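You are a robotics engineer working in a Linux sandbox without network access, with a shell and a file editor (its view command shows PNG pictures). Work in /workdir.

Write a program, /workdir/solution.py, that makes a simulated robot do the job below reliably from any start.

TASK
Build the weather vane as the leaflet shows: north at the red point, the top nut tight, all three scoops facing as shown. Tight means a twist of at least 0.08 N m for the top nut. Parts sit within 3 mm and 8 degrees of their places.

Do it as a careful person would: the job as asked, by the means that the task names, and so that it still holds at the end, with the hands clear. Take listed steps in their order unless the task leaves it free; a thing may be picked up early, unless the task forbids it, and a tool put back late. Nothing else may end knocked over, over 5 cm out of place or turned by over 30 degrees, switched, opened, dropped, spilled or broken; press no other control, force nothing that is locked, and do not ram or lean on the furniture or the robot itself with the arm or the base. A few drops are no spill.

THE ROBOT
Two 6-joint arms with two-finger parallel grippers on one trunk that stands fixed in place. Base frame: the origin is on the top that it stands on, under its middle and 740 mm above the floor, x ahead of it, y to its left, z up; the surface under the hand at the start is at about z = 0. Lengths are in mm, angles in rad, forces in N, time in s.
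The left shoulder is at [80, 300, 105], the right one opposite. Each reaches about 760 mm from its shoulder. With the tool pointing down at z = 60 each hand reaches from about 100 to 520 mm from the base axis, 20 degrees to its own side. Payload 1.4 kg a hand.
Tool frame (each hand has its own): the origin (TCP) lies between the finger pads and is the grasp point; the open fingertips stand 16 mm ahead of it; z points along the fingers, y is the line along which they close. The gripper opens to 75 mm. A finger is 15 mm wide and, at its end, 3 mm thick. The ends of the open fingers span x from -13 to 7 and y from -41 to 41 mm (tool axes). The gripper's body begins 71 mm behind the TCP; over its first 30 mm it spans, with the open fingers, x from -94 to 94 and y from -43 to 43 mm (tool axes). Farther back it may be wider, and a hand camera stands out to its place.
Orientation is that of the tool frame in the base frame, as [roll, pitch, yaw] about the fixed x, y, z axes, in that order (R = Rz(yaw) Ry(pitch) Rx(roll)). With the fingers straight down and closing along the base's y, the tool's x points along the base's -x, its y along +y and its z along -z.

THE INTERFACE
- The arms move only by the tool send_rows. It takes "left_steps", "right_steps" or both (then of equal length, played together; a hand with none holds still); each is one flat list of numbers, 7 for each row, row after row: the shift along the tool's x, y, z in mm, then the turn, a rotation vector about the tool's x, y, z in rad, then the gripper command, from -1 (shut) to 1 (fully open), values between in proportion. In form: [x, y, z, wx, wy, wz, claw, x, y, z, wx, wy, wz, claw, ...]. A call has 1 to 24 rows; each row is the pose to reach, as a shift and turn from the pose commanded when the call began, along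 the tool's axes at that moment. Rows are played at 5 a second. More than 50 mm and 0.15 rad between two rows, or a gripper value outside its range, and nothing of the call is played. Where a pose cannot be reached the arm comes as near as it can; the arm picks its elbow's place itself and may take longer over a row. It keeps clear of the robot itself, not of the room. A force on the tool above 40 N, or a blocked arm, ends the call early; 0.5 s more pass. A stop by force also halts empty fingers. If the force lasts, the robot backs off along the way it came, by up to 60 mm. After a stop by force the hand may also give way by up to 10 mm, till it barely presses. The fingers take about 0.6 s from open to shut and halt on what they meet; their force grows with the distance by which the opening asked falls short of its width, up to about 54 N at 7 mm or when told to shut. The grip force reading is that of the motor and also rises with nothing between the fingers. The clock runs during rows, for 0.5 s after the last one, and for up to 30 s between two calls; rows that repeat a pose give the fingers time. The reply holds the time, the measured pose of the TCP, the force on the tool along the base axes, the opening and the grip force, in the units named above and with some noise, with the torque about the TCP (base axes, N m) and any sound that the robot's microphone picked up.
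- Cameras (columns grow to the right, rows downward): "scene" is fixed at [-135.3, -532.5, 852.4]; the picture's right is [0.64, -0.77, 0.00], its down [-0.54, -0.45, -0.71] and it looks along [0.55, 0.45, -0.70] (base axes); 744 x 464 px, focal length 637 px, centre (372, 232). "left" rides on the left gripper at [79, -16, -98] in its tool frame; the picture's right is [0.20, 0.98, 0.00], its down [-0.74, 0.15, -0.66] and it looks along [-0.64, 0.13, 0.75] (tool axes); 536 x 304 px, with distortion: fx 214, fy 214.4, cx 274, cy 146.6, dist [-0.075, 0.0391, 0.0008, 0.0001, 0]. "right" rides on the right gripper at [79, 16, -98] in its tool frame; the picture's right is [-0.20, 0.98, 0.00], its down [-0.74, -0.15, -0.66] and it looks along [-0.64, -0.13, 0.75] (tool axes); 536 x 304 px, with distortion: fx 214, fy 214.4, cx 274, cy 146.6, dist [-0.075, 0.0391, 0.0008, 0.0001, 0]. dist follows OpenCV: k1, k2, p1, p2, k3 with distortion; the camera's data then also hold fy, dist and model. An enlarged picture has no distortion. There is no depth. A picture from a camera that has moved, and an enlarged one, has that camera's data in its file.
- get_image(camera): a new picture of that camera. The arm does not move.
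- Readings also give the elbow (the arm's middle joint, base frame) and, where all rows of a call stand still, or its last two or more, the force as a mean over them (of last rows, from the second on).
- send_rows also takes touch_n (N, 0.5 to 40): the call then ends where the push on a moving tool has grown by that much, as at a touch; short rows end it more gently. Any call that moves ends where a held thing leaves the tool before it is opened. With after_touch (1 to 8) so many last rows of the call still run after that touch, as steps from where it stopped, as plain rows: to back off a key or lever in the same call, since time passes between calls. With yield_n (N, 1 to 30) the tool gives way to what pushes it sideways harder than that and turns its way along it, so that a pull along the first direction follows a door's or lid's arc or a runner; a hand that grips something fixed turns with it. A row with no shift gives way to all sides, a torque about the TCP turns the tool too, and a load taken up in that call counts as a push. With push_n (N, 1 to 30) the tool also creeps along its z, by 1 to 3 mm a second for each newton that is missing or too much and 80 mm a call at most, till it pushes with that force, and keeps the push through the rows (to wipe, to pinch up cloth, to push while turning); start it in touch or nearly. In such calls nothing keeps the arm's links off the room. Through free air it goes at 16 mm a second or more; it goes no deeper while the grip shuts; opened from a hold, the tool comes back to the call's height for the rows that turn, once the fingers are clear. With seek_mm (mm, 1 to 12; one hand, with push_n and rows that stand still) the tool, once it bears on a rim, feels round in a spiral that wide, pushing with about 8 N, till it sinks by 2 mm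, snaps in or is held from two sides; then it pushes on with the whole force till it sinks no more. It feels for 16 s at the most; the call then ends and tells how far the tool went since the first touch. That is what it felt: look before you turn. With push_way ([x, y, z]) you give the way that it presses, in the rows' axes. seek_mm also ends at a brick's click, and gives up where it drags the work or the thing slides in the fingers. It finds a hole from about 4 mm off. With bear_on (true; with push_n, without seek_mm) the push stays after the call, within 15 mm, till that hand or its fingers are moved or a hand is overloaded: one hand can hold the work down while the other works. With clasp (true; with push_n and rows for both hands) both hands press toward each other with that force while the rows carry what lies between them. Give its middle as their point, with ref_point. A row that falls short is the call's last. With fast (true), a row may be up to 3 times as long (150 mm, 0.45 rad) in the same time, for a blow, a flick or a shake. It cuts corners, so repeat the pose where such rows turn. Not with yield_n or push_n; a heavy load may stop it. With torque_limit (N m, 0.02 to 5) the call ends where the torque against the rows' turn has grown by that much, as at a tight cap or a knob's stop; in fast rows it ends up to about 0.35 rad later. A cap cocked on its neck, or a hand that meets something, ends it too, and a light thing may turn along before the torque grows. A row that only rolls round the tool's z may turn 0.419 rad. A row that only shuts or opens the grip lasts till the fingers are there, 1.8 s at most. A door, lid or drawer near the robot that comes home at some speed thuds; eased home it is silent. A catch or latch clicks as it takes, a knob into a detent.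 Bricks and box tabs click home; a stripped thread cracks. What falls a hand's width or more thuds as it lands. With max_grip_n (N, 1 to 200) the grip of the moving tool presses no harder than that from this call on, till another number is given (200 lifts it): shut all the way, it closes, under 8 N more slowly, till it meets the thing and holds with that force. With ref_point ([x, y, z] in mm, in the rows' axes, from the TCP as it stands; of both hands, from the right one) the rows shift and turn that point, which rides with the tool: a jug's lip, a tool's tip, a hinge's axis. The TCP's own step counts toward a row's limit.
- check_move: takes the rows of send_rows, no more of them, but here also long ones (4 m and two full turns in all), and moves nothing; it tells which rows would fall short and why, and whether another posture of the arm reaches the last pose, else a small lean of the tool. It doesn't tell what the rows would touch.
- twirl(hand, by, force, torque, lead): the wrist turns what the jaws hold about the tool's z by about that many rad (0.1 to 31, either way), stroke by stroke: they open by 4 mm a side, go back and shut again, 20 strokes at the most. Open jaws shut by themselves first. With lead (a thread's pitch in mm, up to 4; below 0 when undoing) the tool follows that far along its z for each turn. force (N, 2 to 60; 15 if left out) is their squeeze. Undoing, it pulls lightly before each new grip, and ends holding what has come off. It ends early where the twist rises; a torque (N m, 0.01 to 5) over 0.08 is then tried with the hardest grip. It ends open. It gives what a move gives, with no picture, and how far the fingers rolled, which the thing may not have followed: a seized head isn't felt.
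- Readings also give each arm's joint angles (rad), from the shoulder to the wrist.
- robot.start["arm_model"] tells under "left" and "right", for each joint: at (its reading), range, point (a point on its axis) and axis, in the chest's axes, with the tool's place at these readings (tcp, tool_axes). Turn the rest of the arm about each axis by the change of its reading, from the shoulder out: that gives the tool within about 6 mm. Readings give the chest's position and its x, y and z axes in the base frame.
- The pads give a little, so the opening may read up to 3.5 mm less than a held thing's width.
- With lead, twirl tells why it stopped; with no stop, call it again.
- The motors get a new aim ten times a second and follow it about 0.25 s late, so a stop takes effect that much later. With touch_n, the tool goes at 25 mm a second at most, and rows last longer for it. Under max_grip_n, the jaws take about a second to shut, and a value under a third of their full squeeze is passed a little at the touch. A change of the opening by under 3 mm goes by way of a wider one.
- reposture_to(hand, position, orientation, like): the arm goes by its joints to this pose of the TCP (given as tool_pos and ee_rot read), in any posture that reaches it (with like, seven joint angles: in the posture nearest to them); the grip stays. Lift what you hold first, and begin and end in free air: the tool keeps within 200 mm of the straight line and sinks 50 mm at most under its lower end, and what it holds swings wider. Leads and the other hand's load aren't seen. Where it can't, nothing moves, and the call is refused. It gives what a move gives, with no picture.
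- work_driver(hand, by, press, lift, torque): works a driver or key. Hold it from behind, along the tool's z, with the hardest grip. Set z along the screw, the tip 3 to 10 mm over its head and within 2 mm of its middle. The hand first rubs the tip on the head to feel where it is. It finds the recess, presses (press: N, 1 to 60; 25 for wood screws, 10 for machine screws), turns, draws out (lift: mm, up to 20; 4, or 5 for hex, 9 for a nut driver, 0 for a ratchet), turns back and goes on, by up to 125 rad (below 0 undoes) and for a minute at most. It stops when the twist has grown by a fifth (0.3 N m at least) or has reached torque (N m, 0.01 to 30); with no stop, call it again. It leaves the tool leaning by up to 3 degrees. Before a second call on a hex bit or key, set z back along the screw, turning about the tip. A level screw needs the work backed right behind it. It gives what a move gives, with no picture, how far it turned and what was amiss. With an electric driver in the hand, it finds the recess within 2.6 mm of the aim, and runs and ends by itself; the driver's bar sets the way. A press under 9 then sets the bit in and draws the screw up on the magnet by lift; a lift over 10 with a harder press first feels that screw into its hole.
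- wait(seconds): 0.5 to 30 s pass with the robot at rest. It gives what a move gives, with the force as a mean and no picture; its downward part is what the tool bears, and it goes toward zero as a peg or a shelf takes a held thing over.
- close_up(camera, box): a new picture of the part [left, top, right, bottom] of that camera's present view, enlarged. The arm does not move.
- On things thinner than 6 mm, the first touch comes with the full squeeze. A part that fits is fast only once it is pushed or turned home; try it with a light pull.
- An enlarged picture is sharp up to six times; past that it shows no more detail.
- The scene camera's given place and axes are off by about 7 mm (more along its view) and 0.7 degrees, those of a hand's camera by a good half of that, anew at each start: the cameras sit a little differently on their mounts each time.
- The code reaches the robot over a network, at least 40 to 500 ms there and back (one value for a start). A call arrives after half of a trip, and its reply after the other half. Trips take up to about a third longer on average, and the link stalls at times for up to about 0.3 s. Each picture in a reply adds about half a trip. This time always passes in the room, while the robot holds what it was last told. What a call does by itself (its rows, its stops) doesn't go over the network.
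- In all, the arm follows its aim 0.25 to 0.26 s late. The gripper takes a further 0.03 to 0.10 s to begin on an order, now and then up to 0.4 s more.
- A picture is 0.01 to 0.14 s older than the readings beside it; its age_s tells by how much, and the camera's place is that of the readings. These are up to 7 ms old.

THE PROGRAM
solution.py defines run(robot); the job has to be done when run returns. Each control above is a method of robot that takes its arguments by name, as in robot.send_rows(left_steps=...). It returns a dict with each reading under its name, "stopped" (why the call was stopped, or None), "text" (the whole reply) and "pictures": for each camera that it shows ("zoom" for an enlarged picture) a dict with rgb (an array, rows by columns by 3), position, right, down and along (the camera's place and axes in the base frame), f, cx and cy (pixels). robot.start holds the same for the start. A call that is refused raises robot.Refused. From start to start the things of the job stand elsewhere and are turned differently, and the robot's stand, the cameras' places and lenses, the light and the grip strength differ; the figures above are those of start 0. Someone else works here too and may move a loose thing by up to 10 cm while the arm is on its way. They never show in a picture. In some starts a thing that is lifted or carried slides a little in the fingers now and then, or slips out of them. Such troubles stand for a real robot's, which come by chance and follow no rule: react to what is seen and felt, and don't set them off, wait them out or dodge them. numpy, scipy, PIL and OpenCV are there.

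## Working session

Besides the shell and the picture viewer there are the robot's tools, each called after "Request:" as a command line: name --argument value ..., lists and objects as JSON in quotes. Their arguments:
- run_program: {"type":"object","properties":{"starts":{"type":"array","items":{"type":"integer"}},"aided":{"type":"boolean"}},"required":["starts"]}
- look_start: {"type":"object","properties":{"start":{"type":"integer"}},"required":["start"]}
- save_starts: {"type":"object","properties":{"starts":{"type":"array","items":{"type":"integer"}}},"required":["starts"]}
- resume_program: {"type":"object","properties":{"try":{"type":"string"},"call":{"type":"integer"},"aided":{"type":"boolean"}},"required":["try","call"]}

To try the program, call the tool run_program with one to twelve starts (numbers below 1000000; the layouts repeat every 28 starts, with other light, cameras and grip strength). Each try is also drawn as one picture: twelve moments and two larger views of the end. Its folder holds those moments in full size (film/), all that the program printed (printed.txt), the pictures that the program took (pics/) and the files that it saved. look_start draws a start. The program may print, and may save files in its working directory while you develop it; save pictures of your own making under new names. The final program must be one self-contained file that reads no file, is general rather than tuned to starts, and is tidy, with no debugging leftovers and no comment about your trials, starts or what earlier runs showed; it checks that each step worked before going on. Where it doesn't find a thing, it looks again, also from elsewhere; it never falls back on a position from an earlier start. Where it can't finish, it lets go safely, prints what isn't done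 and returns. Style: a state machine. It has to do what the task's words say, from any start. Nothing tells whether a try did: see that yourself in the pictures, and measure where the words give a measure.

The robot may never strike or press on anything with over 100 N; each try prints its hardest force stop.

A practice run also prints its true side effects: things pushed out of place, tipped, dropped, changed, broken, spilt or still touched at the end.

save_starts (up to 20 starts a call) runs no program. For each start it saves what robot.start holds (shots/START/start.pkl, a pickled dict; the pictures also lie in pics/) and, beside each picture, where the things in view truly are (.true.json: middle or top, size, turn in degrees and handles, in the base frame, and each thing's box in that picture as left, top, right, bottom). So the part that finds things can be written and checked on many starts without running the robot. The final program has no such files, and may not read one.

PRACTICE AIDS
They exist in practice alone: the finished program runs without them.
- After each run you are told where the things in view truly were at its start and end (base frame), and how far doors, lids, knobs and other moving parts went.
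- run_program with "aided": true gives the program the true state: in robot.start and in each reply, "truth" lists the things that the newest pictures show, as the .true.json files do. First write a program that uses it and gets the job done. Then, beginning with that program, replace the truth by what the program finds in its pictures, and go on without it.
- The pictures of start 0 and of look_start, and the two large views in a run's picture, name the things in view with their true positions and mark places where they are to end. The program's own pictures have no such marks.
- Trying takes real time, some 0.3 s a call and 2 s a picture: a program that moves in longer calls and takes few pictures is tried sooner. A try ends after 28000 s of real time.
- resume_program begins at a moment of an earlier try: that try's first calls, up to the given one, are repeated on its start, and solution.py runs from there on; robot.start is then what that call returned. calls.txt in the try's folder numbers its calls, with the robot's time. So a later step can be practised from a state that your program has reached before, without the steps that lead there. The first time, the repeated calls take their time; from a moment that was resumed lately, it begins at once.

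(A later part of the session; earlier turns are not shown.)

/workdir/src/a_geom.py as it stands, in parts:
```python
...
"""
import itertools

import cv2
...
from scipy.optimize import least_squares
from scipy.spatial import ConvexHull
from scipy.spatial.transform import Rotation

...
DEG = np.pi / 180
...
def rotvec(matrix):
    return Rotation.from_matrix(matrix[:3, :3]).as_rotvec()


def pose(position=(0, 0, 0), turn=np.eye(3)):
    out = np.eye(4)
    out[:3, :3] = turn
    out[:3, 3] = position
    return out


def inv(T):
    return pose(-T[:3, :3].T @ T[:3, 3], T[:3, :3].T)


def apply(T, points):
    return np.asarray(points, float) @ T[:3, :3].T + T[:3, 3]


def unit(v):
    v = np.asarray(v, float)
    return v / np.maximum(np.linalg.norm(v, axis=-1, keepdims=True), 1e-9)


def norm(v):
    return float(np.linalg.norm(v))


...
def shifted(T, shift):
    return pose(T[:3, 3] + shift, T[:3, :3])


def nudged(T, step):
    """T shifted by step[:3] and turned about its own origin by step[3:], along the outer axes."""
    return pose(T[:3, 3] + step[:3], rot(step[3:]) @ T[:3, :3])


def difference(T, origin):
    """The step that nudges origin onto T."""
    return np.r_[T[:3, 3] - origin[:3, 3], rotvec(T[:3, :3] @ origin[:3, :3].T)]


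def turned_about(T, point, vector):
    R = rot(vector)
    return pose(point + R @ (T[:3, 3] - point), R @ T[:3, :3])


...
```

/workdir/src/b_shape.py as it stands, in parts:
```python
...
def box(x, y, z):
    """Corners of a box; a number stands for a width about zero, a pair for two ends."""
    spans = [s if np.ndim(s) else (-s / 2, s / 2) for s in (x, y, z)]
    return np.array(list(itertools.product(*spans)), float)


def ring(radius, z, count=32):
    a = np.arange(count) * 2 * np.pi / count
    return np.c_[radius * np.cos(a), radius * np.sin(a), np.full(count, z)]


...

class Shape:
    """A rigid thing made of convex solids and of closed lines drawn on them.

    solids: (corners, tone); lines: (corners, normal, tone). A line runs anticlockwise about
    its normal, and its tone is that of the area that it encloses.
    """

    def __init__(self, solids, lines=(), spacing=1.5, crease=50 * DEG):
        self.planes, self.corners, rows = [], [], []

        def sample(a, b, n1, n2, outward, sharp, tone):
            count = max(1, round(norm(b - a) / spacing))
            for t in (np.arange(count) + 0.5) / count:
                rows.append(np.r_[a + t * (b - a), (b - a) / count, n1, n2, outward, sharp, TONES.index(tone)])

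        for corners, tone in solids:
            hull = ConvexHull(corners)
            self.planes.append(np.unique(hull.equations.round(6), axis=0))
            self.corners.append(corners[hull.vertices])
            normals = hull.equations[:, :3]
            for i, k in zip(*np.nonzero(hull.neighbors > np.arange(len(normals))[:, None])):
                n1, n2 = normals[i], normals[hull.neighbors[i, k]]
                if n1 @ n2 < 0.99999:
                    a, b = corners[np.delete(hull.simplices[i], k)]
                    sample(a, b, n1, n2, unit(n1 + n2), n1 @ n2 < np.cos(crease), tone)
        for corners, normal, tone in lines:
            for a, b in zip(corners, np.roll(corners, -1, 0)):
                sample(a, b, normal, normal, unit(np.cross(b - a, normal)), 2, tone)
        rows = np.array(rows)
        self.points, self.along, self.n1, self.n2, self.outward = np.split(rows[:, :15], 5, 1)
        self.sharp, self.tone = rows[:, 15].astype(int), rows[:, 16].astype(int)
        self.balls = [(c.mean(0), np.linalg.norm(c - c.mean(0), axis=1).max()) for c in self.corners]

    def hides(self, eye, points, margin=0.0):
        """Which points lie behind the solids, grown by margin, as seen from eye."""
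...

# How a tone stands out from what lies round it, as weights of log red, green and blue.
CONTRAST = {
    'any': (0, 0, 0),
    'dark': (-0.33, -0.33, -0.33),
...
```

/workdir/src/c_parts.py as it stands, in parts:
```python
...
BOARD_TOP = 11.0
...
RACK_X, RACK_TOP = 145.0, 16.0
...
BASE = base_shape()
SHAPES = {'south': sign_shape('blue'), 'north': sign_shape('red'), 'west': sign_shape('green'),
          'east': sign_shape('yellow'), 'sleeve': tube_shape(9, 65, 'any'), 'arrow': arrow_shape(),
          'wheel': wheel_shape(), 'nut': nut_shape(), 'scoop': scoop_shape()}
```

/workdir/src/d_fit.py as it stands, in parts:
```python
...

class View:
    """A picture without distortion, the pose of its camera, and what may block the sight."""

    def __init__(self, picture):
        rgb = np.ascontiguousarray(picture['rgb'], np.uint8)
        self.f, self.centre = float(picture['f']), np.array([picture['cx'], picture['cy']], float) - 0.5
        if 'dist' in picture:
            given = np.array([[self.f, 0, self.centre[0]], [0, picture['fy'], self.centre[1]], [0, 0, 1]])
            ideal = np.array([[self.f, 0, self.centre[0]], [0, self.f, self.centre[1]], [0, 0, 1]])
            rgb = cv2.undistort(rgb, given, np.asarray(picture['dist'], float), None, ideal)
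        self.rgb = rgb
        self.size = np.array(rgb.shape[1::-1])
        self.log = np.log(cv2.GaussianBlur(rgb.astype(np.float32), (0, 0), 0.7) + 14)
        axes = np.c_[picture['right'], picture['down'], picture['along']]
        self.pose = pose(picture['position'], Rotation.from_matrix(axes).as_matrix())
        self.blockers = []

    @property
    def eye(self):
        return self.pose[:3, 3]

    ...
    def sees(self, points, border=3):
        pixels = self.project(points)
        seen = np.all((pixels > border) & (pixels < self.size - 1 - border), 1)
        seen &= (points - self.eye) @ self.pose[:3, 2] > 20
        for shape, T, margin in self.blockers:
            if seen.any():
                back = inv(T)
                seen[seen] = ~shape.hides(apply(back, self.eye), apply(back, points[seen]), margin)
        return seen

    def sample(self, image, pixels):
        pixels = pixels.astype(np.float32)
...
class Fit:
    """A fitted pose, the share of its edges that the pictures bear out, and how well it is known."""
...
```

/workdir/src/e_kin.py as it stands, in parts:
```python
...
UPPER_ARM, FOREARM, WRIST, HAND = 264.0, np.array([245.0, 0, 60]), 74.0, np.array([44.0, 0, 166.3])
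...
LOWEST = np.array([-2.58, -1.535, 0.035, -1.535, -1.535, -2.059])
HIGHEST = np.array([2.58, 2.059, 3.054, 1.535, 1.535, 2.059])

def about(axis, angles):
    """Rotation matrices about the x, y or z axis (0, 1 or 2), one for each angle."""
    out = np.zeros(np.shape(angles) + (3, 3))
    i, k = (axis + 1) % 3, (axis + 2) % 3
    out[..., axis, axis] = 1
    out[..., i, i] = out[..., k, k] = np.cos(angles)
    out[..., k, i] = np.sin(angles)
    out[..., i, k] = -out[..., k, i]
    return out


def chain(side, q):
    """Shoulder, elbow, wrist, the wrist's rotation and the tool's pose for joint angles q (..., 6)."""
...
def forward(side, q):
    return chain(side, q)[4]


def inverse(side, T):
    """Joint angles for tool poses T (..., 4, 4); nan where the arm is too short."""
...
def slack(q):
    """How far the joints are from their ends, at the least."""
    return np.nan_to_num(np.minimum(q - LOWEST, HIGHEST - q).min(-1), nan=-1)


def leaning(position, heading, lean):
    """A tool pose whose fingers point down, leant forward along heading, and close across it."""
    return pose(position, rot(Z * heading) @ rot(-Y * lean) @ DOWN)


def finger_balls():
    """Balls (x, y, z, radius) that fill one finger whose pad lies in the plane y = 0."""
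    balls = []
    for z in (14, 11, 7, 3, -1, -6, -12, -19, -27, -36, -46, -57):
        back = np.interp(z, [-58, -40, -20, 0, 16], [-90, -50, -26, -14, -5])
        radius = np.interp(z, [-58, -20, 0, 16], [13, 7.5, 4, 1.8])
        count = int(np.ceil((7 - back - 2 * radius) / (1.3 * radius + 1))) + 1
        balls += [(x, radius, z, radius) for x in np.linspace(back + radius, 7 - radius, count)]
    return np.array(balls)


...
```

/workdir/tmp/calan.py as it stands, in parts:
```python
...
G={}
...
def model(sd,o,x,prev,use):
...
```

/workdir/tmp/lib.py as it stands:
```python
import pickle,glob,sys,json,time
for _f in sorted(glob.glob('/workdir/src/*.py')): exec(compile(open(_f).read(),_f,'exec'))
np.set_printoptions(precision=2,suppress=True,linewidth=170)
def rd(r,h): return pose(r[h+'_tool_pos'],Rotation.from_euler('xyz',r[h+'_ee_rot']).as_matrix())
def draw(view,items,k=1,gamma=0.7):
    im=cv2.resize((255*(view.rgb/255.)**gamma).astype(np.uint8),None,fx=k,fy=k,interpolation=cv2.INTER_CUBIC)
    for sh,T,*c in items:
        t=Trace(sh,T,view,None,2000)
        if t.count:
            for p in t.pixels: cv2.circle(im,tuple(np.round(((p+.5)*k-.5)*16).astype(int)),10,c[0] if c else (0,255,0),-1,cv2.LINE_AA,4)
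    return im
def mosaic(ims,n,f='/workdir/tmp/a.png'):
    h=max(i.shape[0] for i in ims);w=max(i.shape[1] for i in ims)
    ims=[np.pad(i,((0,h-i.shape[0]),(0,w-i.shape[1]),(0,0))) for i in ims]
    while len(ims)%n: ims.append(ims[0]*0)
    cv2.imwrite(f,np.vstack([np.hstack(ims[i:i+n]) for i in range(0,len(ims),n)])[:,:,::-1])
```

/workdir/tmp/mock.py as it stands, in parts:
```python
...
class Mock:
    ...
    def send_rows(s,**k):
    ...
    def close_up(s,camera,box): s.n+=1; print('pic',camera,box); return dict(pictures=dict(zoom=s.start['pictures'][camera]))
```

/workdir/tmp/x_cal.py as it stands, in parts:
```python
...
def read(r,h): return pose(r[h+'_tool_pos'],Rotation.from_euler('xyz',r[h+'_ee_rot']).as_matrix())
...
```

```bash
cd /workdir; python3 - <<'EOF'
s=open('src/a_geom.py').read()
s=s.replace("from scipy.spatial import ConvexHull\n","from scipy.spatial import ConvexHull, cKDTree\n")
open('src/a_geom.py','w').write(s)
s=open('src/b_shape.py').read()
s=s.replace('''

# How a tone''','''
    @functools.cached_property
    def skin(self):
        """Points all over the surface, about 2 mm apart."""
        patches = []
        for corners in self.corners:
            for a, b, c in corners[ConvexHull(corners).simplices]:
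                count = int(max(norm(b - a), norm(c - a), norm(c - b)) / 1.5) + 1
                u, v = np.array(np.triu_indices(count + 1)) / count
                patches.append(a + np.outer(u, b - a) + np.outer(1 - v, c - a))
        return thinned(np.vstack(patches), 2)

    @functools.cached_property
    def tree(self):
        return cKDTree(self.skin)

    @functools.cached_property
    def filling(self):
        """Balls (x, y, z, radius) that stand for the shape when it is carried."""
        points = thinned(self.skin, 7)
        return np.c_[points, np.ones(len(points))]

    def gap(self, points, within):
        """Distance of points from the shape; where it is over within, a smaller one may be given."""
        gap = np.linalg.norm(np.maximum(np.abs(points - self.middle) - self.half, 0), axis=-1)
        near = gap < within
        if near.any():
            gap[near] = self.tree.query(points[near], eps=0.05)[0]
        return gap


class Block:
    """A convex obstacle of which only the room that it takes matters."""

    def __init__(self, corners):
        self.planes = np.unique(ConvexHull(corners).equations.round(6), axis=0)

    def gap(self, points, within):
        depths = points @ self.planes[:, :3].T + self.planes[:, 3]
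        return depths.max(-1)


# How a tone''')
s=s.replace('''        self.balls = [(c.mean(0)''','''        low, high = np.vstack(self.corners).min(0), np.vstack(self.corners).max(0)
        self.middle, self.half = (low + high) / 2, (high - low) / 2
        self.balls = [(c.mean(0)''')
s=s.replace('''class Shape:''','''def thinned(points, grain):
    return points[np.unique(np.round(points / grain), axis=0, return_index=True)[1]]


class Shape:''')
open('src/b_shape.py','w').write(s)
s=open('src/a_geom.py').read().replace("import itertools\n","import functools\nimport itertools\n"); open('src/a_geom.py','w').write(s)
EOF
sleep 120; cat tmp/fing2.out | grep -v "^(" | cut -c1-400
```

```text
2 0.8044914269158273 {'f0': 8, 'o0': 2, 'b0': -6, 'ob': 2, 'b1': -18, 'z1': 3, 'f1': 5, 'c1': 1, 'o1': 10, 'b2': -33, 'o2': 8, 'f4': 5, 'z4': 6, 'f3': 18, 'i3': 1.5, 'g3': 5, 'o3': 26, 'b3': -65, 'p3': 20}
2 0.8291498840755575 {'f0': 6, 'o0': 2, 'b0': -6, 'ob': 2, 'b1': -18, 'z1': 3, 'f1': 5, 'c1': 1, 'o1': 10, 'b2': -33, 'o2': 8, 'f4': 5, 'z4': 6, 'f3': 18, 'i3': 1.5, 'g3': 5, 'o3': 26, 'b3': -65, 'p3': 22}
1 0.7110317335075885 {'f0': 6, 'o0': 2, 'b0': -6, 'ob': 2, 'b1': -20, 'z1': 3, 'f1': 6, 'c1': 2, 'o1': 9, 'b2': -35, 'o2': 8, 'f4': 5, 'z4': 4, 'f3': 18, 'i3': 1.5, 'g3': 5, 'o3': 25, 'b3': -65, 'p3': 22}
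1 0.7375217811786556 {'f0': 6, 'o0': 1, 'b0': -6, 'ob': 2, 'b1': -20, 'z1': 3, 'f1': 7, 'c1': 2, 'o1': 9, 'b2': -37, 'o2': 8, 'f4': 5, 'z4': 4, 'f3': 16, 'i3': 1.5, 'g3': 5, 'o3': 24, 'b3': -65, 'p3': 22}
0.5 0.6003345034519552 {'f0': 5.5, 'o0': 1, 'b0': -6.5, 'ob': 2, 'b1': -20, 'z1': 3, 'f1': 7, 'c1': 2, 'o1': 8.5, 'b2': -35.0, 'o2': 8, 'f4': 4.5, 'z4': 3.0, 'f3': 15.5, 'i3': 1.5, 'g3': 5.5, 'o3': 24, 'b3': -65, 'p3': 22.5}
0.25 0.5159623837509314 {'f0': 5.25, 'o0': 1.25, 'b0': -6.25, 'ob': 2.25, 'b1': -20, 'z1': 3, 'f1': 7, 'c1': 2, 'o1': 8.5, 'b2': -35.0, 'o2': 8, 'f4': 4.5, 'z4': 3.0, 'f3': 15.0, 'i3': 1.5, 'g3': 5.5, 'o3': 24, 'b3': -65, 'p3': 22.5}
[ 4.51 -1.97 -2.21 -0.21 -0.16 -0.12]
[ 2.57 -0.12 -2.66  0.23 -0.09 -0.21]
[ 2.73 -0.41 -0.29 -0.11 -0.06 -0.2 ]
[ 2.44  0.68 -1.88  0.47 -0.05  0.24]
[ 2.44 -1.73  1.29  0.03 -0.06 -0.11]
[ 2.15  0.02 -2.15  0.12 -0.12 -0.17]
```

```bash
cd /workdir; cat > tmp/t1.py <<'EOF'
__name__='x';exec(open('/workdir/tmp/calan.py').read())
for key in G:
    L=G[key];sd=1 if key[1]=='left' else -1
    prevs=[inverse(sd,leaning([330,300*sd,200],0,0.6))]+[inverse(sd,o['T']) for o in L[:-1]]
    def err(x):
        out=[]
        for o,p in zip(L,prevs):
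            C=inv(o['cam'])@o['fit']; C=pose(C[:3,3]*(1+x[42]/100),C[:3,:3])
            out.append(difference(model(sd,o,x,p,'gbr')[0]@C,o['B']))
        return out
    def res(x):
        r=[np.linalg.cholesky(np.linalg.inv(np.linalg.inv(o['info'])+np.diag([.3]*3+[.002]*3)**2)).T@e for o,e in zip(L,err(x))]
        return np.r_[np.ravel(r),x/np.r_[[4]*6,[4]*3,[.5]*3,[2]*24,[5]*3,[.7]*3,3]]
    s=least_squares(res,np.zeros(43),loss='soft_l1');x=s.x
    print(key,'cost %.0f'%s.cost,'scale %.2f%%'%x[42],'mount',x[6:12],'root',x[36:42],'off',x[:6])
EOF
python3 tmp/t1.py
```

```text
('008_start0/', 'left') cost 13 scale 0.07% mount [ 3.58  0.81  0.11 -0.03  0.38 -0.01] root [ 1.12  2.46 -0.56  0.07 -0.65  0.02] off [ 0.12  0.08 -0.33 -0.38 -0.49 -0.25]
('008_start0/', 'right') cost 26 scale -0.08% mount [-2.08  1.61  0.92  0.08  0.05 -0.06] root [-9.31  2.85 -0.76 -0.19 -0.44 -0.01] off [-0.14 -0.41 -1.04 -2.66 -0.04  3.41]
('008_start29', 'left') cost 25 scale 0.33% mount [ 3.84 -1.74 -3.57  0.12 -0.07 -0.  ] root [ 8.06 -1.4  -2.06  0.04 -0.96  0.  ] off [-0.58  0.52 -1.08  2.17  2.47  1.54]
('008_start29', 'right') cost 14 scale 0.55% mount [-2.64  3.52  1.58 -0.19  0.08 -0.06] root [ 7.75  1.34 -1.89 -0.15 -0.92 -0.01] off [ 0.08  0.43 -0.05  1.55 -0.27  1.86]
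('008_start7/', 'left') cost 20 scale 0.65% mount [3.01 3.09 2.67 0.04 0.28 0.01] root [-4.36 -0.41 -0.62 -0.02 -0.94  0.  ] off [ 0.09  0.32 -2.94 -0.29  0.38 -2.89]
('008_start7/', 'right') cost 14 scale 0.18% mount [-4.09  0.77  0.41 -0.1   0.25 -0.05] root [ 2.73  0.63 -2.1  -0.16 -1.15 -0.02] off [-0.05  0.28 -0.97  0.84  0.81  2.87]
```

```bash
cd /workdir; python3 - <<'EOF'
s=open('src/e_kin.py').read()
a=s.index('def finger_balls')
s=s[:a]+'''def sag(side, q):
    """How far the weight of the links bends each joint beyond its reading."""
    shoulder, elbow, wrist, cuff, tool = chain(side, q)
    axes, position = tool[..., :3, :3], tool[..., :3, 3]
    knuckle = position - axes @ HAND
    weights = [(1.3, (shoulder + elbow) / 2), (1.0, (elbow + wrist) / 2), (0.45, wrist + cuff @ [30, 0, -59]),
               (0.4, knuckle), (0.7, position + axes @ [-35, 0, -90])]
    joints = [(shoulder, cuff[..., 1], 0.06), (elbow, cuff[..., 1], 0.17), (wrist, cuff[..., 1], 0.13),
              (knuckle, cuff[..., 0], 0.75), (knuckle, -axes[..., 2], 0.1)]
    bends = [np.zeros(np.shape(q)[:-1])]
    for i, (point, axis, give) in enumerate(joints):
        moment = sum(mass * (centre - point) for mass, centre in weights[i:])
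        bends.append(give * DEG * 0.00981 * (moment[..., 0] * axis[..., 1] - moment[..., 1] * axis[..., 0]))
    return np.stack(bends, -1)


def finger_shape(opening):
    """The two fingers as the hand's camera sees them."""
    tip = np.array([[7, 0, 16], [7, 1.25, 16], [-4.5, 0, 16], [-4.5, 2.25, 16], [-18.2, 0, 3],
                    [8.8, 0, -25], [6.8, 8.5, -25], [-33.2, 0, -25], [-33.2, 8, -25]])
    root = np.array([[6.3, 0.1, 3], [-17.7, 0.1, 2.5], [16.8, 1.5, -56], [7.3, 24, -56], [-63.2, 1.5, -56],
                     [-63.2, 22.5, -56]])
    return Shape([((part + [0, opening / 2, 0]) * [1, way, 1], 'dark') for part in (tip, root) for way in (1, -1)],
                 crease=np.pi)


def finger_balls():
    """Balls (x, y, z, radius) that fill one finger whose pad lies in the plane y = 0."""
    balls = []
    for z in (14.5, 12, 9, 5.5, 1.5, -3, -8, -14, -21, -29, -38, -48, -58):
        back = np.interp(z, [-58, -40, -20, 3, 16], [-90, -50, -31, -17, -5])
        radius = np.interp(z, [-58, -20, 0, 16], [13.5, 6, 2.8, 1.6])
        count = int(np.ceil((8 - back - 2 * radius) / (1.4 * radius + 1))) + 1
        balls += [(x, radius, z, radius) for x in np.linspace(back + radius, 8 - radius, count)]
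    return np.array(balls)


FINGER_BALLS = finger_balls()
BODY_BALLS = np.array([(x, y, -80, 12) for x in np.linspace(-84, -4, 6) for y in np.linspace(-33, 33, 5)]
                      + [(-44, 0, z, 32) for z in (-105, -130, -155, -180)] + [(-82, 0, -100, 18)]
                      + [(x, 0, -112 + x / 7, 10) for x in (-5, 10, 25, 40, 55)])


def finger_pair(opening):
    finger = FINGER_BALLS + [0, opening / 2, 0, 0]
    return np.vstack([finger, finger * [1, -1, 1, 1]])


def hand_balls(side, opening):
    return np.vstack([finger_pair(opening), BODY_BALLS, [(83, -16 * side, -104, 19)]])


def placed(balls, T):
    return np.c_[apply(T, balls[:, :3]), balls[:, 3]]
'''
open('src/e_kin.py','w').write(s)
s=open('src/d_fit.py').read()
a=s.index('        for shape, T, margin in self.blockers:'); b=s.index('        return seen\n')
s=s[:a]+'''        for shape, T, margin in self.blockers:
            if seen.any():
                back = inv(T)
                seen[seen] = ~shape.hides(apply(back, self.eye), apply(back, points[seen]), margin)
        if seen.any():
            seen[seen] = ~behind_balls(self.balls, self.eye, points[seen])
'''+s[b:]
s=s.replace("        self.blockers = []\n","        self.blockers, self.balls = [], np.zeros((0, 4))\n")
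s=s.replace('''class View:''','''def behind_balls(balls, eye, points):
    """Which points cannot be seen from eye for the balls (x, y, z, radius)."""
    rays, centres = points - eye, balls[:, :3] - eye
    length = np.linalg.norm(rays, axis=1)
    rays = rays / length[:, None]
    middle = unit(rays.mean(0))
    distance = np.linalg.norm(centres, axis=1)
    cone = np.arccos(min(1, (rays @ middle).min())) + np.arcsin(np.minimum(balls[:, 3] / distance, 1))
    near = (centres @ middle > distance * np.cos(np.minimum(cone, np.pi))) & (distance > balls[:, 3])
    along = rays @ centres[near].T
    inside = distance[near] ** 2 - along ** 2 < balls[near, 3] ** 2
    return np.any(inside & (along > 0) & (along < length[:, None]), 1)


class View:''')
open('src/d_fit.py','w').write(s)
EOF
cat > src/f_arm.py <<'EOF'


# ---------------------------------------------------------------- moving an arm

class Setback(Exception):
    """A step went wrong; the job may go on after a new look."""


# Spreads of an arm's errors: six joint zeros, the pose of its foot and the pose of its camera.
SPREADS = np.r_[np.array([0.4, 0.5, 1.5, 2, 2, 2.5]) * DEG, 6, 4, 2.5, np.array([0.2, 0.4, 0.2]) * DEG,
                3, 3, 3, np.array([0.2, 0.3, 0.2]) * DEG]
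USUAL_ERRORS = np.r_[np.zeros(10), -0.85 * DEG, np.zeros(7)]


class Link:
    """The robot and its latest readings, which both arms share."""

    def __init__(self, robot):
        self.robot, self.readings = robot, robot.start


class Arm:
    """One arm. Joint angles are as read; poses are true ones unless they are called read."""

    def __init__(self, link, name):
        self.link, self.name, self.side = link, name, 1 if name == 'left' else -1
        self.aim, self.opening = self.read_pose(), 75.0
        picture = link.robot.start['pictures'][name]
        view = View(picture)
        self.mount, self.lens = inv(self.aim) @ view.pose, (view.f, view.centre + 0.5, view.size)
        self.errors, self.sightings, self.finger_fit = USUAL_ERRORS.copy(), [], Fit(np.eye(4))
        self.held, self.grip = None, np.eye(4)

    def reading(self, what):
        return self.link.readings[f'{self.name}_{what}']

    def read_pose(self):
        return pose(self.reading('tool_pos'), Rotation.from_euler('xyz', self.reading('ee_rot')).as_matrix())

    @property
    def q(self):
        return inverse(self.side, self.read_pose())

    @property
    def tool(self):
        return self.tool_at(self.q)

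    def foot(self, errors):
        return shifted(turned_about(np.eye(4), np.array([60, 300 * self.side, 60]), errors[9:12]), errors[6:9])

    def tool_at(self, q, errors=None):
        errors = self.errors if errors is None else errors
        return self.foot(errors) @ forward(self.side, q + errors[:6] + sag(self.side, q))

    def camera(self, errors=None):
        """The camera's pose in the tool's frame."""
        errors = self.errors if errors is None else errors
        return nudged(self.mount, errors[12:])

    def joints(self, T):
        q = inverse(self.side, inv(self.foot(self.errors)) @ T) - self.errors[:6]
        return q - sag(self.side, q)

    def load(self, opening=None):
        """Balls round the hand and round what it holds, in the tool's frame."""
        balls = hand_balls(self.side, self.reading('grip_width') if opening is None else opening)
        return np.vstack([balls, placed(self.held.shape.filling, self.grip)]) if self.held else balls

    def balls(self, q, load):
        """Centres (n, balls, 3) and radii of the load's balls and then of the links', for joint angles (n, 6)."""
        q = np.atleast_2d(q)
        shoulder, elbow, wrist, cuff, tool = chain(self.side, q + self.errors[:6] + sag(self.side, q))
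        links = [wrist + cuff @ [x, 0, -WRIST] for x in (70, 40)]
        links += [wrist + t * (elbow - wrist) for t in (0, 0.2, 0.4, 0.6, 0.8)]
        links += [elbow + t * (shoulder - elbow) for t in (0, 0.2, 0.4, 0.6, 0.8)]
        riding = load[:, :3] @ tool[:, :3, :3].transpose(0, 2, 1) + tool[:, None, :3, 3]
        centres = apply(self.foot(self.errors), np.concatenate([riding, np.stack(links, 1)], 1))
        return centres, np.r_[load[:, 3], 38, 38, 45, 42, 42, 42, 50, 52, 45, 42, 42, 45]

    def body(self, q=None, load=None):
        """Balls (x, y, z, radius) round the whole arm, at one or more postures."""
        centres, radii = self.balls(self.q if q is None else q, self.load() if load is None else load)
        return np.c_[centres.reshape(-1, 3), np.tile(radii, len(centres))]

    def play(self, read_poses, rest=0, **options):
        """Plays one row for each read pose. Returns why the robot stopped, if it did."""
        read_poses = list(read_poses) + [read_poses[-1]] * rest
        claw = float(np.clip(self.opening / 37.5 - 1, -1, 1))
        for first in range(0, len(read_poses), 24):
            chunk = read_poses[first:first + 24]
            steps = [inv(self.aim) @ T for T in chunk]
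            rows = [float(value) for D in steps for value in (*D[:3, 3], *rotvec(D), claw)]
            reply = self.link.robot.send_rows(**{f'{self.name}_steps': rows}, **options)
            self.link.readings, self.aim = reply, chunk[-1]
            if reply['stopped'] or 'push_n' in options or 'yield_n' in options:
                self.aim = self.read_pose()
                return reply['stopped']
            if 'out of reach' in reply['text']:
                self.aim = self.read_pose()
                return 'out of reach'
        return None

    def rows(self, route, pace):
        """Read poses along a route of joint angles, eased at both ends, at most pace mm apart."""
        route = np.vstack([inverse(self.side, self.aim), route])
        fine = np.vstack([np.linspace(a, b, 12, endpoint=False) for a, b in zip(route, route[1:])] + [route[-1]])
        poses = forward(self.side, fine)
        shifts = np.linalg.norm(np.diff(poses[:, :3, 3], axis=0), axis=1)
        turns = Rotation.from_matrix(poses[1:, :3, :3] @ poses[:-1, :3, :3].transpose(0, 2, 1)).magnitude()
        clock = np.r_[0, np.cumsum(np.maximum(shifts / pace, turns / min(0.135, pace / 150)) + 1e-9)]
        speeds = np.r_[0.5, np.ones(int(np.ceil(clock[-1])) - 1), 0.5] if clock[-1] > 1 else np.ones(1)
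        ticks = np.cumsum(speeds) / speeds.sum() * clock[-1]
        return list(forward(self.side, np.stack([np.interp(ticks, clock, column) for column in fine.T], -1)))

    def follow(self, route, pace=40, rest=0, **options):
        """Goes along a route of joint angles through free air."""
        stopped = self.play(self.rows(route, pace), rest, **options)
        miss = difference(self.aim, self.read_pose())
        if stopped or norm(miss[:3]) > 20 or norm(miss[3:]) > 6 * DEG:
            self.aim = self.read_pose()
            raise Setback(f'the {self.name} arm was held up ({stopped})')

    def line(self, T):
        """Joint angles along the straight way to a pose."""
        start = self.tool_at(inverse(self.side, self.aim))
        step = difference(T, start)
        count = int(max(norm(step[:3]) / 15, norm(step[3:]) / 0.08)) + 1
        route = self.joints(np.array([nudged(start, step * k / count) for k in range(1, count + 1)]))
        if slack(route).min() < 0:
            raise Setback(f'the {self.name} arm cannot reach that far')
        return route

    def glide(self, T, pace=15, rest=0):
        self.follow(self.line(T), pace, rest)

    def settle(self, T, within=0.3, tries=4):
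        """Brings the tool to a pose close by, making up for the friction in the joints."""
        for _ in range(tries):
            miss = difference(T, self.tool)
            if norm(miss[:3]) < within and norm(miss[3:]) < within * DEG:
                break
            self.glide(nudged(self.tool_at(inverse(self.side, self.aim)), miss), 6, 1)

    def set_jaws(self, opening, rest=0, **options):
        self.opening = opening
        self.play([self.aim], rest, **options)

    def look(self, points=None, border=12):
        """A picture of the hand's camera, enlarged round the points if there are any."""
        f, centre, size = self.lens
        camera = self.tool @ self.camera()
        if points is None:
            picture = self.link.robot.get_image(camera=self.name)['pictures'][self.name]
        else:
            local = apply(inv(camera), points)
            flat = local[:, :2] / np.maximum(local[:, 2:], 20)
            square = np.minimum(np.sum(flat ** 2, 1, keepdims=True), 2)
            pixels = np.clip(flat * (1 - 0.075 * square + 0.039 * square ** 2) * f + centre, 0, size)
            low, high = pixels.min(0), pixels.max(0)
            half = np.clip(np.max(((high - low) / 2 + border) / size), 0.09, 0.5) * size
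            middle = np.clip((low + high) / 2, half, size - half)
            frame = [int(round(value)) for value in (*(middle - half), *(middle + half))]
            picture = self.link.robot.close_up(camera=self.name, box=frame)['pictures']['zoom']
        view = View(picture)
        view.q = inverse(self.side, view.pose @ inv(self.mount @ np.eye(4)))
        return view
EOF
python3 - <<'EOF'
exec(open('/workdir/tmp/lib.py').read())
B,log=pickle.load(open('/workdir/runs/008_start0/cal.pkl','rb'))
s=pickle.load(open('/workdir/shots/0/start.pkl','rb'))
M=inv(rd(s,'left'))@View(s['pictures']['left']).pose
print(M)
for o in log[:9]:
    v=View(o['pic']); print(difference(inv(rd(o['r'],'left'))@v.pose,M)*[1,1,1,57,57,57],v.f,v.centre,o['pic'].get('age_s'))
EOF
```

```text
[[  0.2   -0.74  -0.64  79.68]
 [  0.98   0.15   0.13 -17.42]
 [  0.    -0.65   0.76 -97.13]
 [  0.     0.     0.     1.  ]]
[ 0.44 -0.17 -0.95 -0.02  0.03  0.01] 415.2 [267.5 154.1] 0.02
[ 0.36 -0.17 -0.89 -0.02  0.05  0.03] 415.2 [267.5 154.1] 0.034
[ 0.33 -0.43 -0.87 -0.08  0.05 -0.05] 415.2 [267.5 154.1] 0.024
[-0.94 -0.5   0.31  0.02 -0.1  -0.1 ] 328.1 [389.9 232.5] 0.015
[-0.68 -0.72 -0.64 -0.07  0.02 -0.06] 326.1 [285.7 230.8] 0.04
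[ 0.59 -0.04 -0.33 -0.07 -0.06 -0.01] 372.3 [367.  264.1] 0.031
[-0.24 -0.76 -0.6  -0.06 -0.03 -0.08] 290.5 [296.5 198.4] 0.045
[-0.84 -0.65  0.21 -0.02 -0.03 -0.09] 349.9 [ 83.9 247.7] 0.046
[-0.49 -0.53  0.28 -0.01 -0.07 -0.1 ] 336.7 [293.6 238. ] 0.036
```

```bash
cd /workdir; python3 - <<'EOF'
s=open('src/f_arm.py').read()
s=s.replace('''        self.robot, self.readings = robot, robot.start
''','''        self.robot = robot
        self.note(robot.start)

    def note(self, reply):
        self.readings = reply
        self.poses = {name: pose(reply[f'{name}_tool_pos'],
                                 Rotation.from_euler('xyz', reply[f'{name}_ee_rot']).as_matrix())
                      for name in ('left', 'right')}
''')
s=s.replace('''        return pose(self.reading('tool_pos'), Rotation.from_euler('xyz', self.reading('ee_rot')).as_matrix())
''','''        return self.link.poses[self.name]
''')
s=s.replace('''            self.link.readings, self.aim = reply, chunk[-1]
''','''            self.link.note(reply)
            self.aim = chunk[-1]
''')
a=s.index("        view = View(picture)\n        view.q")
s=s[:a]+'''        view = View(picture)
        self.link.poses[self.name] = view.pose @ inv(self.mount)
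        view.pose = self.tool @ self.camera()
        return view
'''
s=s.replace('''        camera = self.tool @ self.camera()
        if points is None:''','''        if points is None:''').replace("local = apply(inv(camera), points)","local = apply(inv(self.tool @ self.camera()), points)")
open('src/f_arm.py','w').write(s)
EOF
cat > src/g_room.py <<'EOF'


# ---------------------------------------------------------------- the room and ways through it

class Thing:
    def __init__(self, kind, shape, T=None):
        self.kind, self.shape, self.pose = kind, shape, T

    @property
    def centre(self):
        return apply(self.pose, self.shape.middle)

    @property
    def corners(self):
        return apply(self.pose, np.vstack(self.shape.corners))


class Cloud:
    """Balls (x, y, z, radius) as an obstacle."""

    def __init__(self, balls):
        sizes = np.ceil(2 * np.log2(np.maximum(balls[:, 3], 4)))
        self.groups = [(cKDTree(balls[sizes == size, :3]), balls[sizes == size, 3].max()) for size in np.unique(sizes)]
        self.low, self.high = (balls[:, :3] - balls[:, 3:]).min(0), (balls[:, :3] + balls[:, 3:]).max(0)

    def gap(self, points, within):
        gap = np.linalg.norm(np.maximum(np.maximum(self.low - points, points - self.high), 0), axis=-1)
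        near = gap < within
        if near.any():
            gap[near] = np.min([tree.query(points[near])[0] - radius for tree, radius in self.groups], 0)
        return gap


TRUNK = Block(box((-250, 55), 116, (0, 800)))
BOARD = box((-135, 215), 900, (-BOARD_TOP, 0))
RACKS = Shape([(box((RACK_X - 10, RACK_X + 10), span, (0, RACK_TOP)), 'wood') for span in ((150, 420), (-395, -165))]
              + [(ring(4, z, 12) + peg, 'wood') for peg in ((-60, 160, 0), (30, 270, 0)) for z in [np.arange(12) % 2 * 20]])
BYSTANDERS = [np.vstack([box((226, 450), (-80, 475), (-11, -11)), box((335, 450), (-80, 475), (270, 270))]),
              box((-25, 95), (455, 580), (-11, 12)), box((-20, 88), (468, 565), (0, 58))]
HEADROOM = 82.0


class Room:
    """What stands where, and how far an arm keeps from it."""

    def __init__(self, arms):
        self.arms, self.things, self.base = arms, [], None
        self.fixtures = [Thing('trunk', TRUNK, np.eye(4))]
        self.random = np.random.default_rng(0)

    def set_base(self, T):
        """The racks, the leaflet and the ball's tray stand round the base on and by its board."""
        self.base = Thing('base', BASE, T)
        self.racks = Thing('racks', RACKS, T)
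        blocks = [Thing('fixture', Block(corners), T) for corners in (BOARD, *BYSTANDERS)]
        self.fixtures = [self.fixtures[0], self.base, self.racks, *blocks]

    def floor(self, point):
        """Height of the board or the table under a point."""
        local = apply(inv(self.base.pose), point)
        return BOARD_TOP if np.all((local[:2] > BOARD.min(0)[:2]) & (local[:2] < BOARD.max(0)[:2])) else 0.0

    def other(self, arm):
        return self.arms[arm is self.arms[0]]

    def obstacles(self, arm=None, but=()):
        """All that stands about, and the second arm if the first is named."""
        held = [a.held for a in self.arms]
        found = [t for t in self.fixtures + self.things if t.pose is not None and t not in held and t not in but]
        return found + ([self.bulk(self.other(arm).body())] if arm else [])

    @staticmethod
    def bulk(balls):
        return Thing('arm', Cloud(balls + [0, 0, 0, 10]), np.eye(4))

    @staticmethod
    def gaps(centres, radii, obstacles, within=30):
        """Least distance from the obstacles and from the table of each set of balls."""
        gap = np.minimum((centres[..., 2] - radii).min(1), within)
        low, high = (centres - radii[:, None]).min((0, 1)), (centres + radii[:, None]).max((0, 1))
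        for thing in obstacles:
            if isinstance(thing.shape, Shape):
                outside = np.maximum(np.maximum(low - thing.centre, thing.centre - high), 0)
                if norm(outside) > norm(thing.shape.half) + within:
                    continue
            gap = np.minimum(gap, (thing.shape.gap(apply(inv(thing.pose), centres), radii + within) - radii).min(1))
        return gap

    def clearance(self, arm, q, load, obstacles, within=30):
        """How far the arm, in each posture, keeps from the obstacles and its hand from its own links."""
        centres, radii = arm.balls(q, load)
        hand, sizes = centres[:, :len(load):3], radii[:len(load):3]
        foot = np.maximum(np.linalg.norm(hand[..., :2] - [60, 300 * arm.side], axis=-1) - 62, hand[..., 2] - 165)
        upper = np.linalg.norm(hand[:, :, None] - centres[:, None, -5:], axis=-1).min(2) - 55
        return np.minimum(self.gaps(centres, radii, obstacles, within), (np.minimum(foot, upper) - sizes).min(1))

    def route(self, arm, goal, margin=16):
        """Joint angles that take an arm to a posture, high above the loose things and clear of the rest."""
        start, load, obstacles = inverse(arm.side, arm.aim), arm.load(), self.obstacles(arm)
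        levers = np.array([380, 400, 330, 220, 170, 110])

        def measures(q):
            centres, radii = arm.balls(q, load)
            return np.c_[self.clearance(arm, q, load, obstacles, margin + 2), (centres[..., 2] - radii).min(1)]

        ends = measures(np.array([start, goal])) - [1.5, 3]

        def free(vias):
            points = np.vstack([start, *vias, goal])
            way = np.r_[0, np.cumsum(np.linalg.norm(np.diff(points, axis=0) * levers, axis=1) + 1e-6)]
            for spacing in (110, 18):
                at = np.arange(spacing / 2, way[-1], spacing)
                if len(at):
                    q = np.stack([np.interp(at, way, column) for column in points.T], -1)
                    ramp = np.minimum(ends[0] + np.outer(at, [0.08, 0.25]), ends[1] + np.outer(way[-1] - at, [0.08, 0.25]))
                    if np.any(measures(q) < np.minimum(ramp, [margin, HEADROOM])):
                        return False
            return True

        def raised(q, by):
            return np.clip(q + by * np.array([0, -1, -0.3, 0.3, 0, 0]), REACH_LOW, REACH_HIGH)

        def length(vias):
            return np.linalg.norm(np.diff(np.vstack([start, *vias, goal]), axis=0) * levers, axis=1).sum()

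        options = [[]] + [[raised((start + goal) / 2, by)] for by in (0.1, 0.2, 0.35, 0.5, 0.7)]
        options += [[raised(start, a), raised(goal, b)] for a in (0.1, 0.25, 0.5, 0.8) for b in (0.1, 0.25, 0.5, 0.8)]
        for spread in np.linspace(0.1, 0.7, 160):
            vias = [q + self.random.normal(0, spread, 6) * [0.8, 0.6, 0.8, 0.8, 0.6, 0.6] for q in (start, goal)]
            options.append([raised(q, self.random.uniform(0, spread)) for q in vias])
        for vias in sorted(options, key=length):
            if free(vias):
                return np.vstack([*vias, goal])
        return None

    def travel(self, arm, goal, pace=45, rest=0):
        """Takes an arm to a posture; the second arm makes way if it has to."""
        route = self.route(arm, goal)
        if route is None and not self.is_parked(self.other(arm)):
            self.park(self.other(arm))
            route = self.route(arm, goal)
        if route is None:
            raise Setback(f'no free way for the {arm.name} arm')
        arm.follow(route, pace, rest)

    @staticmethod
    def parking(arm):
        return np.array([0.3 * arm.side, -0.25, 1.35, 1.05, 0, 0])

    def is_parked(self, arm):
        return np.abs(arm.q - self.parking(arm)).max() < 0.1

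    def park(self, arm):
        route = self.route(arm, self.parking(arm))
        if route is None:
            raise Setback(f'no free way for the {arm.name} arm')
        arm.follow(route)

    def make_way(self, arm, postures, load):
        """Parks the second arm if it is near the postures that an arm is going to take."""
        other = self.other(arm)
        if self.gaps(*arm.balls(postures, load), [self.bulk(other.body())]).min() < 18 and not self.is_parked(other):
            self.park(other)

    def screen(self, view, but=()):
        """Tells a view what may block its sight."""
        things = [t for t in self.obstacles(but=but) if isinstance(t.shape, Shape)]
        view.blockers = [(t.shape, t.pose, 0.5) for t in things]
        view.blockers += [(a.held.shape, a.tool @ a.grip, 0.5) for a in self.arms if a.held and a.held not in but]
        view.balls = np.vstack([a.body(load=hand_balls(a.side, a.reading('grip_width'))) for a in self.arms])
        view.balls = view.balls[np.linalg.norm(view.balls[:, :3] - view.eye, axis=1) > view.balls[:, 3] + 3]
        return view

    def viewpoint(self, arm, points, eyes, costs, busy=None, margin=20):
        """The posture that puts an arm's camera at the cheapest of the eyes from which the points are in sight.

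        busy are the balls of the second arm where it is going to be.
        """
        count, middle, to_camera = len(eyes), points.mean(0), arm.camera()
        aslant = unit(np.c_[self.random.uniform(-0.5, 0.5, count), self.random.uniform(-0.4, -0.12, count), np.ones(count)])
        local, sight = aslant @ to_camera[:3, :3].T, unit(middle - eyes)
        across = unit(np.cross(Z, sight)) + self.random.normal(0, 0.25, (count, 1)) * Z

        def triad(first, second):
            third = unit(np.cross(first, second))
            return np.stack([first, np.cross(third, first), third], -1)

        tools = np.tile(np.eye(4), (count, 1, 1))
        tools[:, :3, :3] = triad(sight, across) @ triad(local, Y).transpose(0, 2, 1)
        tools[:, :3, 3] = eyes - tools[:, :3, :3] @ to_camera[:3, 3]
        q = arm.joints(tools)
        costs = costs + 0.15 * np.linalg.norm(q - arm.q, axis=1)
        busy = self.other(arm).body() if busy is None else busy
        obstacles, load = self.obstacles() + [self.bulk(busy)], arm.load()
        solid = [t for t in self.obstacles() if isinstance(t.shape, Shape)]
        order = [i for i in np.argsort(costs) if slack(q[i]) > 0.08 and q[i, 1] > REACH_LOW[1]]
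        best, best_cost = None, np.inf
        for first in range(0, min(len(order), 400), 20):
            batch = order[first:first + 20]
            if costs[batch[0]] > best_cost:
                break
            for i in np.array(batch)[self.clearance(arm, q[batch], load, obstacles) > margin]:
                hidden = behind_balls(np.vstack([busy, placed(finger_pair(arm.opening), tools[i])]), eyes[i], points)
                for thing in solid:
                    back = inv(thing.pose)
                    hidden |= thing.shape.hides(apply(back, eyes[i]), apply(back, points))
                if costs[i] + 3 * hidden.mean() < best_cost:
                    best, best_cost = q[i], costs[i] + 3 * hidden.mean()
        return best

    def around(self, point, distances, elevations, count=1500):
        """Eyes round a point, with their bearings, their elevations and their distances."""
        bearing = self.random.uniform(-np.pi, np.pi, count)
        elevation, distance = self.random.uniform(*elevations, count), self.random.uniform(*distances, count)
        ways = np.c_[np.cos(bearing) * np.cos(elevation), np.sin(bearing) * np.cos(elevation), np.sin(elevation)]
        return point + ways * distance[:, None], bearing, elevation, distance
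EOF
python3 - <<'EOF'
s=open('/workdir/src/e_kin.py').read()
s=s.replace('''

def about(''','''REACH_LOW, REACH_HIGH = np.maximum(LOWEST + 0.1, [-9, -0.75, -9, -9, -9, -9]), HIGHEST - 0.1


def about(''',1)
open('/workdir/src/e_kin.py','w').write(s)
exec(open('/workdir/tmp/lib.py').read())
for q in ([0.3,-0.25,1.35,1.05,0,0],[0.3,-0.3,1.6,1.0,0,0],[0.3,-0.4,1.7,1.2,0,0]):
    c=chain(1,np.array(q)); print(c[1],c[2],c[4][:3,3],c[4][:3,2],apply(c[4],[79,-16,-98]))
print(len(hand_balls(1,75)),[len(s.filling) for s in SHAPES.values()],len(BASE.skin))
EOF
```

```text
[ 16.71 286.61 360.79] [199.3  343.09 525.4 ] [368.42 395.41 357.04] [ 0.8   0.25 -0.55] [253.48 343.1  344.57]
[  4.57 282.85 357.21] [214.77 347.88 480.56] [357.95 392.17 287.64] [ 0.71  0.22 -0.67] [242.58 339.73 294.03]
[-19.11 275.53 348.16] [191.09 340.55 471.51] [294.8  372.63 252.66] [ 0.57  0.18 -0.8 ] [183.03 321.31 283.9 ]
169 [36, 36, 36, 36, 82, 163, 265, 73, 100] 14604
```

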